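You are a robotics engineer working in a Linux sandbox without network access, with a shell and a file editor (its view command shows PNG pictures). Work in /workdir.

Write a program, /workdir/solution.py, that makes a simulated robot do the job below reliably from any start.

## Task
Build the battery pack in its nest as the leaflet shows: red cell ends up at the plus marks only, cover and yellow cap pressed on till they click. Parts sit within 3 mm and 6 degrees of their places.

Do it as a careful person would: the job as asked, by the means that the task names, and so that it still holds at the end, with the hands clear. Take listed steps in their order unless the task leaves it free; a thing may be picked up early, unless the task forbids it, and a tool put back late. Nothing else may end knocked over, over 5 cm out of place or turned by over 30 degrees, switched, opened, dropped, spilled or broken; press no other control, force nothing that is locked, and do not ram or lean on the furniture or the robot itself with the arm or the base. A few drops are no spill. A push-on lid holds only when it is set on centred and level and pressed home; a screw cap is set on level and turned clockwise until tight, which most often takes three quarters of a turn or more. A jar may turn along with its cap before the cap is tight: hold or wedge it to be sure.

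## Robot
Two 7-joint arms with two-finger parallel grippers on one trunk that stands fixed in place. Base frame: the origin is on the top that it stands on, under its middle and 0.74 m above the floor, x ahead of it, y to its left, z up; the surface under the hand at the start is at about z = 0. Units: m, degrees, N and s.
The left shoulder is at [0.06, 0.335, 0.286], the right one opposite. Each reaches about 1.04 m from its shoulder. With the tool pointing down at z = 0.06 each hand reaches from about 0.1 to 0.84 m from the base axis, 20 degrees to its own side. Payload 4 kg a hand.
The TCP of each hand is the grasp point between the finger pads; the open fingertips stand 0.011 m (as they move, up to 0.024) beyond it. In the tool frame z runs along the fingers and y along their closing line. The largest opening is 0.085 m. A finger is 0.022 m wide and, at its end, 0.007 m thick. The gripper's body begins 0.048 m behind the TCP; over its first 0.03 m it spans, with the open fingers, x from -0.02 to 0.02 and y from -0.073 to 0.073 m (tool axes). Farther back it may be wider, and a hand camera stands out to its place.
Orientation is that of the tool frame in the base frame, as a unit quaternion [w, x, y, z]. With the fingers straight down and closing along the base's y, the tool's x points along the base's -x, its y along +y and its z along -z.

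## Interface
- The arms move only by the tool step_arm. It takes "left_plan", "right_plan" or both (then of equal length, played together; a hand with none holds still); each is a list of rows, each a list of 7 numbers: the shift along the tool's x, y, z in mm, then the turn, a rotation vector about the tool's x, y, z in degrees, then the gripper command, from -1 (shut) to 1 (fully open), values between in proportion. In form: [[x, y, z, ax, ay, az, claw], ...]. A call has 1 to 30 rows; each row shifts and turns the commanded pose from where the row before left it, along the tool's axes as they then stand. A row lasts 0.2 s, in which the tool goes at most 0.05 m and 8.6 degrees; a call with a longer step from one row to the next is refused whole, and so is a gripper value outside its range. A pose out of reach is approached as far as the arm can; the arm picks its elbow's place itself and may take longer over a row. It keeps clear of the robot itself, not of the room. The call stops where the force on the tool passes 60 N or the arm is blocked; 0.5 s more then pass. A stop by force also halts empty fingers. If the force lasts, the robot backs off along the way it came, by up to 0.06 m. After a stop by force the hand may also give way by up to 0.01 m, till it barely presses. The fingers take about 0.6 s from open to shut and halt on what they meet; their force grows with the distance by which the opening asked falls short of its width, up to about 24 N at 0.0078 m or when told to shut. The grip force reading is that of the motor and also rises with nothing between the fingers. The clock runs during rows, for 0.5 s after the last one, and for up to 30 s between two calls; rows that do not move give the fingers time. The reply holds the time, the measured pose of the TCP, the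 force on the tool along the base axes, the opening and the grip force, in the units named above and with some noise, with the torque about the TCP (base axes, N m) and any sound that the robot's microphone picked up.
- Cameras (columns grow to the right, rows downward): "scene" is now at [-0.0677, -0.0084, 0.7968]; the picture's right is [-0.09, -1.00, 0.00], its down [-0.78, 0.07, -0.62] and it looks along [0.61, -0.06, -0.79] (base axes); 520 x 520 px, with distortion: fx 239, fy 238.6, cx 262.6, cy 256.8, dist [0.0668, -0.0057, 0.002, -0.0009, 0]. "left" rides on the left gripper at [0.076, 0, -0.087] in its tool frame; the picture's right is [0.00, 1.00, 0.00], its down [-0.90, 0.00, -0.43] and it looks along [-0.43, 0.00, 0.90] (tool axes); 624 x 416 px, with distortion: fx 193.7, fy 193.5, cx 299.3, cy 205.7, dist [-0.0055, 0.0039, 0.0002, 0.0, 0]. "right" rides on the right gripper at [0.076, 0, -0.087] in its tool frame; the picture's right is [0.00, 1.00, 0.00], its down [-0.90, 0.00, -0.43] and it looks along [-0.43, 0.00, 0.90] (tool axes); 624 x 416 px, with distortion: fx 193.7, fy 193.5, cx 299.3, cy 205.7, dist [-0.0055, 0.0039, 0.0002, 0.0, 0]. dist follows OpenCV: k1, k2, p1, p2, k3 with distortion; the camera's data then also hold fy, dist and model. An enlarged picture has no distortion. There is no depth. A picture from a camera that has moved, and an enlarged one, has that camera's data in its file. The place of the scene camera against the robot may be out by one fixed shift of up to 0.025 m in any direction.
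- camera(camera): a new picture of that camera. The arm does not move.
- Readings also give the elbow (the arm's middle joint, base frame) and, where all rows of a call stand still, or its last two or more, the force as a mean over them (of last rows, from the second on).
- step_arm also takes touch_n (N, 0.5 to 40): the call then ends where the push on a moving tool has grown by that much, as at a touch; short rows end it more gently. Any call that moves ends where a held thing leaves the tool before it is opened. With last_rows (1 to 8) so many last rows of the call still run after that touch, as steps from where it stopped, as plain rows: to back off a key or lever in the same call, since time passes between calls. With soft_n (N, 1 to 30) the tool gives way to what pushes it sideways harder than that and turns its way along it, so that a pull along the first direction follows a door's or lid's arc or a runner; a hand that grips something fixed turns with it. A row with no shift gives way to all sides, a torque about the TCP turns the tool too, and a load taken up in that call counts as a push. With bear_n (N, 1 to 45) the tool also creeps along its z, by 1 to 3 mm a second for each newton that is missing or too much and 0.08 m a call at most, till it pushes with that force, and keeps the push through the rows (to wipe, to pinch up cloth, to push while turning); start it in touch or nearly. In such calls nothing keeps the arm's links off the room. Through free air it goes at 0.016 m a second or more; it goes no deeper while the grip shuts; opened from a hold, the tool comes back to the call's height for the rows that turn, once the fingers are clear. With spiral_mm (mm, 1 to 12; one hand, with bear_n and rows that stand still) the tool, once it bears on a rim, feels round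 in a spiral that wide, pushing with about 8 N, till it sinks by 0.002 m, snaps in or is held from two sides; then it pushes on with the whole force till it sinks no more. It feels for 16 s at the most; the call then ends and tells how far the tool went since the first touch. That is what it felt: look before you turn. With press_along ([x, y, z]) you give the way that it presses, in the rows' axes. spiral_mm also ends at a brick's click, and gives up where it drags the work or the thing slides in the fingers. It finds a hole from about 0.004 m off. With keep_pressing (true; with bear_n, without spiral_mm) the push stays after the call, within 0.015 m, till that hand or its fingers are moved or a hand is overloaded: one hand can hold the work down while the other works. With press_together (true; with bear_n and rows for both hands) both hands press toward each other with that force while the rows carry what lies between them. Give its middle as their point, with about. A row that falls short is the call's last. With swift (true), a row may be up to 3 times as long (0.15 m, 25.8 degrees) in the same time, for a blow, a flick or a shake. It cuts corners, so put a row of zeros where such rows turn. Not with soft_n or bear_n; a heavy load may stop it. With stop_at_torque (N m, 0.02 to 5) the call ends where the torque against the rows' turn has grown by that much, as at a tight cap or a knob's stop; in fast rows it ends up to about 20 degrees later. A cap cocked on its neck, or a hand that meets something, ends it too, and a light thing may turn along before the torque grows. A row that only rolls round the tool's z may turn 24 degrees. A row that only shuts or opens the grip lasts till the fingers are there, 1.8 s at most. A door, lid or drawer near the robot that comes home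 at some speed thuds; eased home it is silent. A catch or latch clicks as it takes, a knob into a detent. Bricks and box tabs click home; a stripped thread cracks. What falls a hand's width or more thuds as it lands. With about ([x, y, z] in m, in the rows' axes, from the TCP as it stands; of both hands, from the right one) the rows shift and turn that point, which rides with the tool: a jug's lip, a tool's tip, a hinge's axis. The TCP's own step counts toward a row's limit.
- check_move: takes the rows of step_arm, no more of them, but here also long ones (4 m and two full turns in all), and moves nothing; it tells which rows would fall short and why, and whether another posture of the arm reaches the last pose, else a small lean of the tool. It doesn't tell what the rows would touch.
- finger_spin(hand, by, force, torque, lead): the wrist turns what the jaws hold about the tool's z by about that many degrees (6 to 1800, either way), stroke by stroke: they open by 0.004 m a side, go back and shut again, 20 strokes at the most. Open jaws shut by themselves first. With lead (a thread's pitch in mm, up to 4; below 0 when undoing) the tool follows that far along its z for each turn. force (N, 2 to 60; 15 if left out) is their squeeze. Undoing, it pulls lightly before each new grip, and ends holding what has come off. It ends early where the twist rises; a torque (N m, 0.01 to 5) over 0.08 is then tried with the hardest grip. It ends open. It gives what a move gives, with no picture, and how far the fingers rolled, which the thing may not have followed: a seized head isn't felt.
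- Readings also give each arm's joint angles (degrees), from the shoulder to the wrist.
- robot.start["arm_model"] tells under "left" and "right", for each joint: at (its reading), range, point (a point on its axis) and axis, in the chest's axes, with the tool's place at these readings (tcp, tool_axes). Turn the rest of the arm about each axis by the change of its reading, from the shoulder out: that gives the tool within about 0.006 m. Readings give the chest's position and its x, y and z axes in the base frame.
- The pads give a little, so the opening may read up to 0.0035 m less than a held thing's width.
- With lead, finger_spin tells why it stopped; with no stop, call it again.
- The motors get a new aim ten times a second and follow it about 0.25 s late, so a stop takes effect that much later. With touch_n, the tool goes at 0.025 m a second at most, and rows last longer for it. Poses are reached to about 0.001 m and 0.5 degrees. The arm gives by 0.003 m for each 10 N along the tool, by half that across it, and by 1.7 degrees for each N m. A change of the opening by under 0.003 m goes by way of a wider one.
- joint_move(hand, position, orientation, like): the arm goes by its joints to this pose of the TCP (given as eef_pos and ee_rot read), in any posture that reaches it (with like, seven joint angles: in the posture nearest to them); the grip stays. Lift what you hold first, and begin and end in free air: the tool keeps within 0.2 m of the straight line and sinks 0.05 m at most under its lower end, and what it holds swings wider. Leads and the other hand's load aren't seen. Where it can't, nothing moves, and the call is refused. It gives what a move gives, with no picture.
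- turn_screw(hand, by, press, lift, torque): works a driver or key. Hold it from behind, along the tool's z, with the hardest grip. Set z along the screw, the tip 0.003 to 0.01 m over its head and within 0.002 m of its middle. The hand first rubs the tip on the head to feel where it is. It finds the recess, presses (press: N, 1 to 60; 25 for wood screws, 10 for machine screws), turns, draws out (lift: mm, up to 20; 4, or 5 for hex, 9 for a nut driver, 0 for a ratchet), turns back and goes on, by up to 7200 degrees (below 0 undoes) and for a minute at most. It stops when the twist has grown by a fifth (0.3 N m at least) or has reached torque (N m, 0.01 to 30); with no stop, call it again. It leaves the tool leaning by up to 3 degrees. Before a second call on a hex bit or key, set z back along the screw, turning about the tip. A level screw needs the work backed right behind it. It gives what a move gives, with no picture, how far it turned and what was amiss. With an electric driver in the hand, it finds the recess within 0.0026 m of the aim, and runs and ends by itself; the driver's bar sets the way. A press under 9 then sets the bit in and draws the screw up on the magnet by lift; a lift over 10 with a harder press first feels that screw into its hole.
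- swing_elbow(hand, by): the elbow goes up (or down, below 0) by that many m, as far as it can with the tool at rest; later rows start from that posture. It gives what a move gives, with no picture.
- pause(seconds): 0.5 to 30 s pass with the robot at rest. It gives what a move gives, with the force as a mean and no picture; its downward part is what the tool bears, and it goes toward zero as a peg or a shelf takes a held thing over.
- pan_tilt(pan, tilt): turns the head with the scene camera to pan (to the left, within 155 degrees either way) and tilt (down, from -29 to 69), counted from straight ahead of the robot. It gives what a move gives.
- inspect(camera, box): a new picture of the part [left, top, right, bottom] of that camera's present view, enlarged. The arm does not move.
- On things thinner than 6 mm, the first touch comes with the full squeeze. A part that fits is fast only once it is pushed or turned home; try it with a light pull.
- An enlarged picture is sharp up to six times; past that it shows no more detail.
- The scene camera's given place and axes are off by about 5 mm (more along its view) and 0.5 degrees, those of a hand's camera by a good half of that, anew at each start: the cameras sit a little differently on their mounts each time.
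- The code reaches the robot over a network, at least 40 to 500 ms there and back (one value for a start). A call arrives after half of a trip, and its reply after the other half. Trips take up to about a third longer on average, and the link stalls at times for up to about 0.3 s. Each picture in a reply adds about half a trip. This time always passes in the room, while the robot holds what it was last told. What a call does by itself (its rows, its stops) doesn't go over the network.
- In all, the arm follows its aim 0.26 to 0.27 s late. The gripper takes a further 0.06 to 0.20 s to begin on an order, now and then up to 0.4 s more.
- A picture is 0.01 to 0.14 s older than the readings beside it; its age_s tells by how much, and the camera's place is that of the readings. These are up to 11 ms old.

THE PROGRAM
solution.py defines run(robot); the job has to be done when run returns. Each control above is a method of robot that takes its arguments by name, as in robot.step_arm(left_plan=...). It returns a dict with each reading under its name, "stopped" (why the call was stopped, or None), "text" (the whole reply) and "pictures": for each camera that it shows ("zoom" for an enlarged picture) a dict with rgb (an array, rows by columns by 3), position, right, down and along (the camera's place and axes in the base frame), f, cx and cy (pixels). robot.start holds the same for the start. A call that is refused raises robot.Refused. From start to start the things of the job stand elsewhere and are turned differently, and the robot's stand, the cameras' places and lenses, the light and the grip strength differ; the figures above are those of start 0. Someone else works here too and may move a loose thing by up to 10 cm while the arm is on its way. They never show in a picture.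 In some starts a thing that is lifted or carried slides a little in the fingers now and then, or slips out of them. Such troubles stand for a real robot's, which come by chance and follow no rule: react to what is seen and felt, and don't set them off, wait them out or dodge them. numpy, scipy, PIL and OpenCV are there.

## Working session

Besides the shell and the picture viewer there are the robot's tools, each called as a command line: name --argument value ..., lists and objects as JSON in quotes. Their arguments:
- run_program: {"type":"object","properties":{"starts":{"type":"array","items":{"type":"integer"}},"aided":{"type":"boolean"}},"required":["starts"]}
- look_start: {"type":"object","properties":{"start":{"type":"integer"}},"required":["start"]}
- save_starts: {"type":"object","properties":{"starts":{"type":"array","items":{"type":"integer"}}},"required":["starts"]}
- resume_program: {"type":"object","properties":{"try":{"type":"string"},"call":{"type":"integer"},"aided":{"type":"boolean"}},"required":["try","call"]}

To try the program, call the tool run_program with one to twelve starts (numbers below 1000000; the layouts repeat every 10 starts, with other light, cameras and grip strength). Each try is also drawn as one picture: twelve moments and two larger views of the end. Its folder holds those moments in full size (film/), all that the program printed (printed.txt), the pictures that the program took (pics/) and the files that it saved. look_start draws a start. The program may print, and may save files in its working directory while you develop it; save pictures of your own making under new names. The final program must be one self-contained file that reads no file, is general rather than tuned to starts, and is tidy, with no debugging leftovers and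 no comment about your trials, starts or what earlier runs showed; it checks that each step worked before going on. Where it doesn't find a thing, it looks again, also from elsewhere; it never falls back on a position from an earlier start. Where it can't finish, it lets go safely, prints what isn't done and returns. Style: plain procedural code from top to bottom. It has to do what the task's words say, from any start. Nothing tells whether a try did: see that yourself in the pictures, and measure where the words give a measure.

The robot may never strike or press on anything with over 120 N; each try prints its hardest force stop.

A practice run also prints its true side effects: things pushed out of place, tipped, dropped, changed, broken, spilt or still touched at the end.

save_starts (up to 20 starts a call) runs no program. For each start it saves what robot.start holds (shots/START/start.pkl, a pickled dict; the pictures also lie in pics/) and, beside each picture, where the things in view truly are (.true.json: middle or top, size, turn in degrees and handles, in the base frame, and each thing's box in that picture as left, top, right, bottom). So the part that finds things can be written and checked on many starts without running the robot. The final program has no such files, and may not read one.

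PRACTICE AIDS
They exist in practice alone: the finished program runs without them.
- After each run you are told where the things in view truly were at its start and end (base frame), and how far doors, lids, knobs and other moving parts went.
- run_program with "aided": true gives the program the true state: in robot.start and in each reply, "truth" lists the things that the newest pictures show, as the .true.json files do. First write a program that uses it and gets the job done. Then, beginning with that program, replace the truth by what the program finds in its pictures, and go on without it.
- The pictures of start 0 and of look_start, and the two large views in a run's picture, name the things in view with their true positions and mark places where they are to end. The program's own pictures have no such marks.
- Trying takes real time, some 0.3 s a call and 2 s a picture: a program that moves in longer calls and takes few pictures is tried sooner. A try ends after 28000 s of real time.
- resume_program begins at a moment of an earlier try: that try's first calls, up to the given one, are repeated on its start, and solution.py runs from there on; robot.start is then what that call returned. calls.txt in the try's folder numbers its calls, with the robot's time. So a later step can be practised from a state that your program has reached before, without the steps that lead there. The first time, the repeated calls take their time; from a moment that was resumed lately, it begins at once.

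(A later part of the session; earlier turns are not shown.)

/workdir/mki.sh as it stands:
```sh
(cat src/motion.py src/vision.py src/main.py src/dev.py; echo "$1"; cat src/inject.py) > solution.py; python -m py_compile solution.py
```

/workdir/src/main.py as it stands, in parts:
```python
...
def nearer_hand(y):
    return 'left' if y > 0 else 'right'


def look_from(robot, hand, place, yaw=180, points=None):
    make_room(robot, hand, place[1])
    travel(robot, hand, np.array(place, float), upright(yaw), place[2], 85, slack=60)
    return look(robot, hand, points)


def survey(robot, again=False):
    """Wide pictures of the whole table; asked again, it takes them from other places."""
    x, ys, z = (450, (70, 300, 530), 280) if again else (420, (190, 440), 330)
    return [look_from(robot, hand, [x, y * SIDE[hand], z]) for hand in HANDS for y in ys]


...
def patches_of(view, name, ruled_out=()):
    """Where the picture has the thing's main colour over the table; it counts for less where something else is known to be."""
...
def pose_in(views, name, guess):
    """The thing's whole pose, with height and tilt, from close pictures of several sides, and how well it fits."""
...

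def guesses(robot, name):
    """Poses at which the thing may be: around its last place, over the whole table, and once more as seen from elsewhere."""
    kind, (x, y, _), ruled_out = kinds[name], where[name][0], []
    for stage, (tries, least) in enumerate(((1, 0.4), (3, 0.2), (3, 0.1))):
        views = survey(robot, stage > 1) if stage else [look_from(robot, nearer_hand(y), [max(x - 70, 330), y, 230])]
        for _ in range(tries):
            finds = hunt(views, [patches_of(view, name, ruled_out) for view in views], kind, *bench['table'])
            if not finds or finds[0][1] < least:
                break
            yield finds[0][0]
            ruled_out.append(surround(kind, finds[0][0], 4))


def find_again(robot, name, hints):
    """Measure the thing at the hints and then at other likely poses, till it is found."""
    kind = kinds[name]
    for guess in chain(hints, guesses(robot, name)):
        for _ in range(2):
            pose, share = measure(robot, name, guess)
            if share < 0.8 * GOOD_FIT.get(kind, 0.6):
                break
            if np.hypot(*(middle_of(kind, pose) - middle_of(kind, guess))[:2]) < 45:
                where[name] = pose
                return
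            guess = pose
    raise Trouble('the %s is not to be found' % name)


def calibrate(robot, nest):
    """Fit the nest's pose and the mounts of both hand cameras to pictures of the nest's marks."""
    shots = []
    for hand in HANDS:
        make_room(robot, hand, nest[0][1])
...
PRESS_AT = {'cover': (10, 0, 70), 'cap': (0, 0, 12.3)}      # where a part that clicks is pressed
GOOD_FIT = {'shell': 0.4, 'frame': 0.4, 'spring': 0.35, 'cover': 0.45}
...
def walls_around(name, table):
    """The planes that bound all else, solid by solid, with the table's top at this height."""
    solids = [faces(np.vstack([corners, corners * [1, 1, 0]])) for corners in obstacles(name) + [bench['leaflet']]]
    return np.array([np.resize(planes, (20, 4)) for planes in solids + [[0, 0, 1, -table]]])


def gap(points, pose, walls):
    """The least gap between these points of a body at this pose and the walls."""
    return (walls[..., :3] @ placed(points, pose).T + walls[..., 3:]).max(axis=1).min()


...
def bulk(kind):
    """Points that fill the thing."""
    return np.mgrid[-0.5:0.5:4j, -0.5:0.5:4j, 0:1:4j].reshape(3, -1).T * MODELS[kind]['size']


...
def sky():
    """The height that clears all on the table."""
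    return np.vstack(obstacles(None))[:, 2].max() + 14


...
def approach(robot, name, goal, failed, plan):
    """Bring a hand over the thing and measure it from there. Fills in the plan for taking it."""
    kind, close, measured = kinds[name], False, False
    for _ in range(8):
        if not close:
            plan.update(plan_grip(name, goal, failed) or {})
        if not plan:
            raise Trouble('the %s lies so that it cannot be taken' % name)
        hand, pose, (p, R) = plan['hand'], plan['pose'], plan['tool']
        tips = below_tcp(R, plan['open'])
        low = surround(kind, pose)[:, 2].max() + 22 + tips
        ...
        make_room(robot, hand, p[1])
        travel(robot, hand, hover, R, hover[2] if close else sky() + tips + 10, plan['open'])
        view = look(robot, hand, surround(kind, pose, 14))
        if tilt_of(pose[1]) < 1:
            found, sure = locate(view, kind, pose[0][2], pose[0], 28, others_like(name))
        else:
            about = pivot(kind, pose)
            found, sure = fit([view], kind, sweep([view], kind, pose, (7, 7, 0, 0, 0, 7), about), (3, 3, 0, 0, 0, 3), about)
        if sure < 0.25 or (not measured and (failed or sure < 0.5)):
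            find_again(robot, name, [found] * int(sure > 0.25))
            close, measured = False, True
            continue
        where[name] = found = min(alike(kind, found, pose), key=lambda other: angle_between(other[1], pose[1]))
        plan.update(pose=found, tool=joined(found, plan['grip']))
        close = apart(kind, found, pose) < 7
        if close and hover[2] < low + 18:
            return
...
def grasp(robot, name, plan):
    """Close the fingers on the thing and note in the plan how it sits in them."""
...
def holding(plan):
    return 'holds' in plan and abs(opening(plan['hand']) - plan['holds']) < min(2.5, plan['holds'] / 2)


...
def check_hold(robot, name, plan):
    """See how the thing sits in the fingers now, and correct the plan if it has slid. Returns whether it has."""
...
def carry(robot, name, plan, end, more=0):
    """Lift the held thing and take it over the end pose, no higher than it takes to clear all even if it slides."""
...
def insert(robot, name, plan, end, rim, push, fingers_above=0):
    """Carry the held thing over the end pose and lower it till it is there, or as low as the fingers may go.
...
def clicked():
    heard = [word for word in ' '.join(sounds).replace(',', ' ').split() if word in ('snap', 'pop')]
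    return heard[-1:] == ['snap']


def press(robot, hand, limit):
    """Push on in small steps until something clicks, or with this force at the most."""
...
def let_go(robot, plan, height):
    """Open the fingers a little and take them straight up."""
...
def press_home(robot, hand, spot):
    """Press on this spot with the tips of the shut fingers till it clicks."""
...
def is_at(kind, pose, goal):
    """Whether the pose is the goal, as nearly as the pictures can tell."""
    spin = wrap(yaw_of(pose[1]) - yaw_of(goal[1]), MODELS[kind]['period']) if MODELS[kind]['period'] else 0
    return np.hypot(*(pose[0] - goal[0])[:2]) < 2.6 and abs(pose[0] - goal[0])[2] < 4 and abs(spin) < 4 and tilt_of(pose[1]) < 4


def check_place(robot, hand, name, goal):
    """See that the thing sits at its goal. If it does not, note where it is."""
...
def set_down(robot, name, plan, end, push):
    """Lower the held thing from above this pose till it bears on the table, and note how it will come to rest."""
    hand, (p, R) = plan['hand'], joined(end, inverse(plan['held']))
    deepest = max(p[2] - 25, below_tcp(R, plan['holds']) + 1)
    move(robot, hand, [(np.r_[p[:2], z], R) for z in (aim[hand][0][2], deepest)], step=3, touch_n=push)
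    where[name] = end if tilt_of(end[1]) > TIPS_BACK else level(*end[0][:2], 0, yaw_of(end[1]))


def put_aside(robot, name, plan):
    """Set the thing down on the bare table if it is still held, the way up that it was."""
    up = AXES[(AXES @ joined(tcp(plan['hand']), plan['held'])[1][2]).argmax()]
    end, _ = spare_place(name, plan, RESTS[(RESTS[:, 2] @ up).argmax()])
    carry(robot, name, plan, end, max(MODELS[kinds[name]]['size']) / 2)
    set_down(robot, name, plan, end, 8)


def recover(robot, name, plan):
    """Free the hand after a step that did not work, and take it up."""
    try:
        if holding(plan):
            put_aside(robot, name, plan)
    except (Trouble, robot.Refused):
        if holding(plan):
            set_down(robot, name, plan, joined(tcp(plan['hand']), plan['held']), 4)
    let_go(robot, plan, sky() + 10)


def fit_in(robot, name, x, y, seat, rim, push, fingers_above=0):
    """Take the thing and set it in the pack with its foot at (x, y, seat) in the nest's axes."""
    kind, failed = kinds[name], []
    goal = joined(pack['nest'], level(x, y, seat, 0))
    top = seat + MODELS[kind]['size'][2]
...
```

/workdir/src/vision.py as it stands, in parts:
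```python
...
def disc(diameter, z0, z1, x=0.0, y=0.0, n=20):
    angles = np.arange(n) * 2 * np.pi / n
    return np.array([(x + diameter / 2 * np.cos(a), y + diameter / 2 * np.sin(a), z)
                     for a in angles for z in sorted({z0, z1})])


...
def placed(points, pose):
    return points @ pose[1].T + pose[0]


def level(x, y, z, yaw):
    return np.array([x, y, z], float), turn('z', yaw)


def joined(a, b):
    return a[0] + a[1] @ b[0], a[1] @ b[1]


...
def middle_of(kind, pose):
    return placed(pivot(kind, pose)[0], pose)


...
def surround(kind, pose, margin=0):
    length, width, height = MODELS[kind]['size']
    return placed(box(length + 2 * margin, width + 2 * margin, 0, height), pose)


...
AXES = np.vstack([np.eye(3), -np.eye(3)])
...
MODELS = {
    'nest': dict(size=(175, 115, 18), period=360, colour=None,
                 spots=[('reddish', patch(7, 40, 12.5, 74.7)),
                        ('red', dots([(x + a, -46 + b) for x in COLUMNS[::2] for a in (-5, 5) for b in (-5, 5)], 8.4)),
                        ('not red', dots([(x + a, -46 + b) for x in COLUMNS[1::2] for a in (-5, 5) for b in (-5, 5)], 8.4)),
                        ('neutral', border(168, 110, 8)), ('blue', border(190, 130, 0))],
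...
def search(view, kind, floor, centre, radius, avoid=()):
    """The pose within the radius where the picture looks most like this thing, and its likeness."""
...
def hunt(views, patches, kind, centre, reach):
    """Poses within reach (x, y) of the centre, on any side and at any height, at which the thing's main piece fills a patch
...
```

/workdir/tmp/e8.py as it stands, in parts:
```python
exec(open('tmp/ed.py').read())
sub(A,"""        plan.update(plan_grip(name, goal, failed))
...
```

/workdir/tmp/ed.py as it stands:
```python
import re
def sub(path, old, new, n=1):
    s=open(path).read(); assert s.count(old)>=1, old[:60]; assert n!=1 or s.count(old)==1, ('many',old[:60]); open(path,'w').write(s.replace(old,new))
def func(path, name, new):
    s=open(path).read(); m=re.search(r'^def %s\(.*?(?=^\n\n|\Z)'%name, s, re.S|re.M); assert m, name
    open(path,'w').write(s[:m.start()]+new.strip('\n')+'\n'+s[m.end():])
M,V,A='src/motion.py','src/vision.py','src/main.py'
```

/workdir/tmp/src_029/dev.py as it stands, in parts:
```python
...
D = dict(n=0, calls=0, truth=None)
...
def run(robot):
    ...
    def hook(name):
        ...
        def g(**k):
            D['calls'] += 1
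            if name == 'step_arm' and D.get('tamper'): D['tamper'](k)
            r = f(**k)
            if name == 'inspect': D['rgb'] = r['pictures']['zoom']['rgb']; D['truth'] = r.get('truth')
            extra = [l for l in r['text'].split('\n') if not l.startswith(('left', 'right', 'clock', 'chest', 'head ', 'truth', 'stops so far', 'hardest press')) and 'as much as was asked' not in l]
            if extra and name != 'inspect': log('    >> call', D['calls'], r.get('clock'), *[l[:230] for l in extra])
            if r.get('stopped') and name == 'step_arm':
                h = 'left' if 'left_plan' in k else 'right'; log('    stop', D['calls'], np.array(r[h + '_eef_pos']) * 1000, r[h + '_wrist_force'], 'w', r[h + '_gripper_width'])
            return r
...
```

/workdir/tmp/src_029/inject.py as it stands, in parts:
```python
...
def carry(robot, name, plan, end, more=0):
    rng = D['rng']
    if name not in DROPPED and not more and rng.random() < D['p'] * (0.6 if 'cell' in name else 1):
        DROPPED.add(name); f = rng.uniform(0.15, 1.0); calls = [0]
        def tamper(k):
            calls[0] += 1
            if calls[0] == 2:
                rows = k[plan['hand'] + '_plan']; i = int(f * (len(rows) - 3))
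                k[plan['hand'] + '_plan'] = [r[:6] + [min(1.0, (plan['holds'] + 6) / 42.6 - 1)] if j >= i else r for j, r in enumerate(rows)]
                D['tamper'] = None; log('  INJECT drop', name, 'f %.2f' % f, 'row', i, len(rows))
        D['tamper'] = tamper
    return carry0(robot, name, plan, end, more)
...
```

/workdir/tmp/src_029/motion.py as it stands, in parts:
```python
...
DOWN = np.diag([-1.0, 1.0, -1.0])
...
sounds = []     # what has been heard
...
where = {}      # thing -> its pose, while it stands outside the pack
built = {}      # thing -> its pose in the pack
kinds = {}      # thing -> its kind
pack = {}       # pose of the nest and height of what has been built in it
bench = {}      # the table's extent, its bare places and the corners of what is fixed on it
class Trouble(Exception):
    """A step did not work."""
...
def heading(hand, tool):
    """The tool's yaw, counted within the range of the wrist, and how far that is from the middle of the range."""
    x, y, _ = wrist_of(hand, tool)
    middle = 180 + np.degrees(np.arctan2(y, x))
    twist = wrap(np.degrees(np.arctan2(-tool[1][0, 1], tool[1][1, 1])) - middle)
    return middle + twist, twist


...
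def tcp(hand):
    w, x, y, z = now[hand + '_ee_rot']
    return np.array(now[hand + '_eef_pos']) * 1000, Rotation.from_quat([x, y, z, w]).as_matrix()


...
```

View /workdir/tmp/m.png

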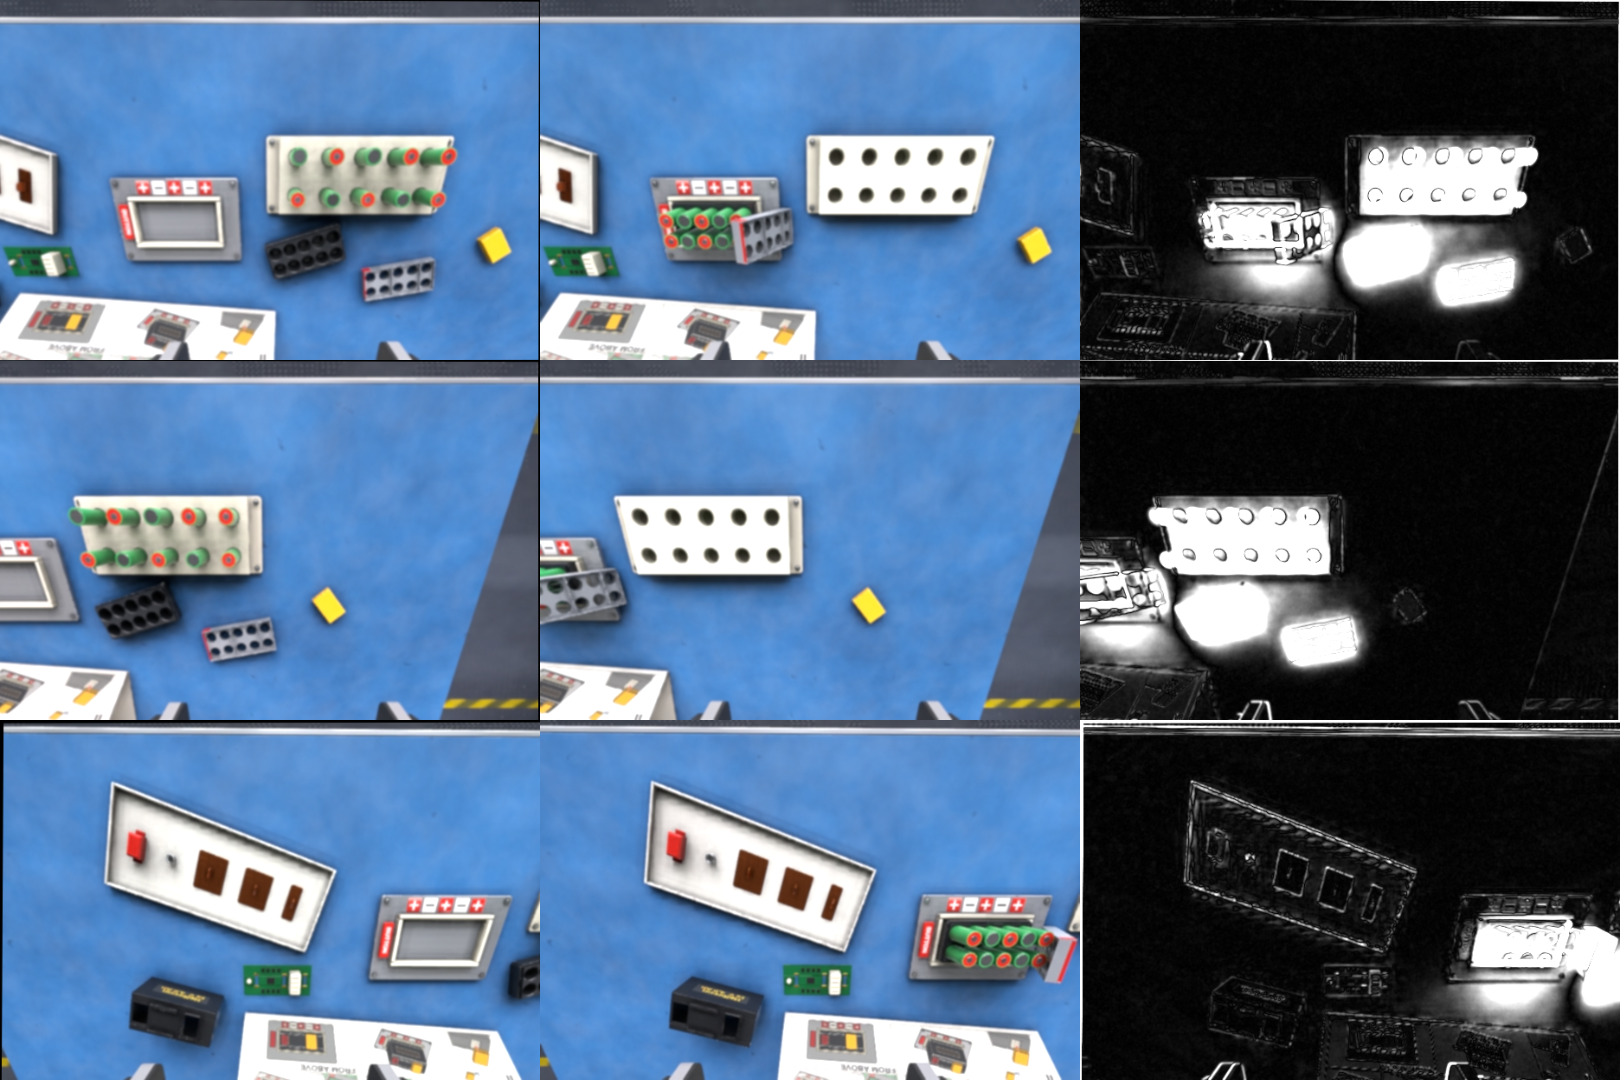

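```bash
cd /workdir && for k in frame shell cover board button "narrow plate" "wide plate" "cell" spring; do echo "== $k"; grep -h "measure v[0-9]* .*$k[ 0-9]* \[.*->" runs/02[5-9]*/log.txt | sed 's/.*tilt \([0-9]*\) share \([0-9.]*\)/\2@\1/' | python3 -c "
import sys,re
o=[]
for l in sys.stdin:
    s=l.split()[0]; m=re.search(r'\[(.*?)\]',l); t=''
    if m:
        d=sum(float(x)**2 for x in m[1].split())**.5; t='T' if d<8 else 'x'
    o.append(s+t)
o.sort(); print(len(o),' '.join(o[:26]))
"; done
```

```text
== frame
8 0.24@81x 0.32@163x 0.34@141x 0.39@110x 0.39@111x 0.40@98x 0.86@0T 0.88@0
== shell
8 0.29@88x 0.55@0 0.55@0T 0.55@3T 0.58@0T 0.58@0T 0.59@0T 0.63@20T
== cover
4 0.55@85x 0.72@90x 0.76@90x 0.84@0x
== board
17 0.93@169T 0.97@0T 0.97@0T 0.97@12 0.98@0T 0.98@0T 0.98@0T 0.99@0 0.99@0T 0.99@0T 0.99@0T 0.99@0T 0.99@0T 1.00@169T 1.00@169T 1.00@169T 1.00@169T
== button
2 0.87@31 0.94@0x
== narrow plate
25 0.42@42x 0.51@107 0.54@7 0.58@134T 0.75@61 0.77@61 0.81@61 0.82@61 0.82@61 0.96@119T 0.97@67T 0.98@119T 0.98@67T 0.99@0 0.99@0T 0.99@119T 0.99@142T 1.00@0 1.00@0T 1.00@0T 1.00@0T 1.00@0T 1.00@0T 1.00@0T 1.00@142T
== wide plate
17 0.77@0T 0.88@142T 0.99@142T 0.99@142T 0.99@142T 1.00@0T 1.00@0T 1.00@0T 1.00@0T 1.00@0T 1.00@0T 1.00@0T 1.00@0T 1.00@0T 1.00@141T 1.00@142T 1.00@142T
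== cell
28 0.58@180x 0.90@90T 0.91@90T 0.91@90T 0.91@99T 0.93@90T 0.93@90T 0.94@90T 0.94@90T 0.94@90T 0.94@90T 0.95@90 0.95@90T 0.95@90T 0.96@0T 0.96@90T 0.97@0 0.97@0T 0.98@0 0.99@0T 0.99@0T 1.00@0 1.00@0T 1.00@0T 1.00@0T 1.00@0T
== spring
60 0.25@0x 0.34@0x 0.34@94x 0.36@168x 0.36@172x 0.38@172x 0.38@94x 0.39@170x 0.39@86x 0.39@86x 0.39@91x 0.40@91x 0.42@88x 0.44@89x 0.44@89x 0.47@82x 0.47@89x 0.48@78x 0.49@88x 0.49@88x 0.49@90x 0.49@90x 0.49@90x 0.50@87x 0.50@92x 0.51@88x
```

```bash
cd /workdir && cat > tmp/e.py <<'E'
exec(open('tmp/ed.py').read())
func(A,'measure','''def look_round(robot, points, height):
    """Pictures of these points from four sides."""
    x, y, _ = points.mean(axis=0)
    hand, place = nearer_hand(y), np.array([max(x, 310), y, max(height, sky() + 30)])
    yaw, twist = heading(hand, (place, DOWN))
    return [look_from(robot, hand, place, yaw - twist + swing, points) for swing in (-130, -43, 43, 130)]


def measure(robot, name, guess):
    """The thing's pose, as seen from close by, and how well that fits."""
    points = np.vstack([surround(kinds[name], guess) + 30 * axis for axis in AXES])
    return pose_in(look_round(robot, points, points[:, 2].max() + 30), name, guess)
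''')
func(A,'guesses','''def guesses(robot, name):
    """Poses at which the thing may be: around its last place, over the whole table, and once more as seen from elsewhere."""
    kind, last, ruled_out = kinds[name], where[name][0] * [1, 1, 0], []
    for stage, (tries, least) in enumerate(((2, 0.25), (3, 0.2), (3, 0.1))):
        views = survey(robot, stage > 1) if stage else look_round(robot, last + disc(300, 0, 60), 190)
        area = bench['table'] if stage else (last, 140)
        for _ in range(tries):
            finds = hunt(views, [patches_of(view, name, ruled_out) for view in views], kind, *area)
            if not finds or finds[0][1] < least:
                break
            yield finds[0][0]
            ruled_out.append(surround(kind, finds[0][0], 4))
''')
func(A,'find_again','''def find_again(robot, name, hints):
    """Measure the thing at the hints and then at other likely poses. A doubtful find counts only if none is better."""
    kind, finds = kinds[name], []
    good = GOOD_FIT.get(kind, 0.6)
    for guess in chain(hints, guesses(robot, name)):
        for _ in range(2):
            pose, share = measure(robot, name, guess)
            if share < 0.8 * good:
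                break
            if np.hypot(*(middle_of(kind, pose) - middle_of(kind, guess))[:2]) < 45:
                finds.append((share, pose))
                break
            guess = pose
        if finds and finds[-1][0] > 1.15 * good:
            break
    if not finds:
        raise Trouble('the %s is not to be found' % name)
    where[name] = max(finds, key=lambda find: find[0])[1]
''')
sub(A,"kind, close, measured = kinds[name], False, False","kind, close, measured = kinds[name], False, bool(failed)")
sub(A,"if sure < 0.25 or (not measured and (failed or sure < 0.5)):","if sure < (0.25 if measured else 0.5):")
func(A,'recover','''def recover(robot, name, plan):
    """Free the hand after a step that did not work, and take it up. A thing that has slipped out is under the place where it did."""
    try:
        if holding(plan):
            put_aside(robot, name, plan)
    except (Trouble, robot.Refused):
        if holding(plan):
            set_down(robot, name, plan, joined(tcp(plan['hand']), plan['held']), 4)
    plan['slipped'] = 'holds' in plan and not holding(plan)
    if plan['slipped']:
        where[name], walls = joined(tcp(plan['hand']), plan['held']), walls_around(name, 0)
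        while gap(bulk(kinds[name]), where[name], walls) > 1:
            where[name][0][2] -= 1
    let_go(robot, plan, sky() + 10)
''')
func(A,'fit_in','''def set_aright(robot, name, plan):
    """Set the toppled thing that is held down on another side."""
    carry(robot, name, plan, plan['end'])
    check_hold(robot, name, plan)
    set_down(robot, name, plan, plan['end'], 3)
    let_go(robot, plan, sky() + 10)


def fit_in(robot, name, x, y, seat, rim, push, fingers_above=0):
    """Take the thing and set it in the pack with its foot at (x, y, seat) in the nest's axes."""
    kind, failed, unsure = kinds[name], [], False
    goal = joined(pack['nest'], level(x, y, seat, 0))
    top = max(pack['top'], seat + MODELS[kind]['size'][2])
    for _ in range(10):
        plan = {}
        try:
            if unsure:
                find_again(robot, name, [where[name]])
            if unsure and failed[-1]['slipped'] and is_at(kind, where[name], goal):
                plan.update(hand=nearer_hand(where[name][0][1]), end=goal)
            else:
                approach(robot, name, goal, failed, plan)
                grasp(robot, name, plan)
                if plan['rest'] is not None:
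                    set_aright(robot, name, plan)
                    unsure = True
                    continue
                del sounds[:]
                insert(robot, name, plan, plan['end'], rim, push, fingers_above)
                where[name] = goal
                if kind in PRESS_AT:
                    press(robot, plan['hand'], 14)
                let_go(robot, plan, top + 26)
            if kind in PRESS_AT and not clicked():
                press_home(robot, plan['hand'], placed(np.array(PRESS_AT[kind]), goal))
                if not clicked():
                    raise Trouble('the %s does not click' % name)
            check_place(robot, plan['hand'], name, plan['end'])
            built[name], pack['top'] = where.pop(name), top
            return
        except (Trouble, robot.Refused) as trouble:
            print('%s: %s' % (name, trouble))
            if not plan:
                break
            failed.append(plan)
            unsure = True
            recover(robot, name, plan)
    raise Trouble('the %s could not be set in' % name)
''')
E
echo
```

```text
(no output)
```

```bash
cd /workdir && python - <<'E'
s=open('tmp/e.py').read()
s=s.replace("kind, failed, unsure = kinds[name], [], False","kind, failed, misses = kinds[name], [], 0")
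s=s.replace("            if unsure:\n","            if failed:\n").replace("if unsure and failed[-1]","if failed and failed[-1]")
s=s.replace("plan.update(hand=nearer_hand(where[name][0][1]), end=goal)","plan.update(failed[-1], hand=nearer_hand(where[name][0][1]), end=goal)")
s=s.replace("                    unsure = True\n","")
s=s.replace("""            if not plan:
                break
            failed.append(plan)
            unsure = True
            recover(robot, name, plan)
""","""            misses += not plan
            if misses > 1:
                break
            if plan:
                failed.append(plan)
                recover(robot, name, plan)
""")
open('tmp/e.py','w').write(s)
s=open('src/inject.py').read()
s=s.replace("f = rng.uniform(0.15, 1.0)","f = rng.uniform(F_MIN, 1.0)")
s=s.replace("""for j, r in enumerate(rows)]
""","""for j, r in enumerate(rows)][:i + 3]
                D['slip'] = plan['hand']
""")
s=s.replace("D['p'] * (0.6 if 'cell' in name else 1)","D['p'] * (P_CELL if 'cell' in name else 1)")
open('src/inject.py','w').write(s)
s=open('src/dev.py').read()
s=s.replace("""            r = f(**k)
""","""            r = f(**k)
            if D.get('slip'):
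                r = f(**{D.pop('slip') + '_plan': [[0, 0, 0, 0, 0, 0, -1]] * 4}); r['stopped'] = 'the held thing left the tool'
""")
open('src/dev.py','w').write(s)
E
python tmp/e.py && sh mki.sh "SALT=13; P_BUILD=1; P_DROP=0.3; P_CELL=0.3; F_MIN=0.75; N_TOPPLE=0; NAMES=[]" && grep -n "def fit_in" -A42 src/main.py && cp -r src tmp/src_030
```

```text
664:def fit_in(robot, name, x, y, seat, rim, push, fingers_above=0):
665-    """Take the thing and set it in the pack with its foot at (x, y, seat) in the nest's axes."""
666-    kind, failed, misses = kinds[name], [], 0
667-    goal = joined(pack['nest'], level(x, y, seat, 0))
668-    top = max(pack['top'], seat + MODELS[kind]['size'][2])
669-    for _ in range(10):
670-        plan = {}
671-        try:
672-            if failed:
673-                find_again(robot, name, [where[name]])
674-            if failed and failed[-1]['slipped'] and is_at(kind, where[name], goal):
675-                plan.update(failed[-1], hand=nearer_hand(where[name][0][1]), end=goal)
676-            else:
677-                approach(robot, name, goal, failed, plan)
678-                grasp(robot, name, plan)
679-                if plan['rest'] is not None:
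680-                    set_aright(robot, name, plan)
681-                    continue
682-                del sounds[:]
683-                insert(robot, name, plan, plan['end'], rim, push, fingers_above)
684-                where[name] = goal
685-                if kind in PRESS_AT:
686-                    press(robot, plan['hand'], 14)
687-                let_go(robot, plan, top + 26)
688-            if kind in PRESS_AT and not clicked():
689-                press_home(robot, plan['hand'], placed(np.array(PRESS_AT[kind]), goal))
690-                if not clicked():
691-                    raise Trouble('the %s does not click' % name)
692-            check_place(robot, plan['hand'], name, plan['end'])
693-            built[name], pack['top'] = where.pop(name), top
694-            return
695-        except (Trouble, robot.Refused) as trouble:
696-            print('%s: %s' % (name, trouble))
697-            misses += not plan
698-            if misses > 1:
699-                break
700-            if plan:
701-                failed.append(plan)
702-                recover(robot, name, plan)
703-    raise Trouble('the %s could not be set in' % name)
704-
705-
706-# ---------------------------------------------------------------- the job
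```

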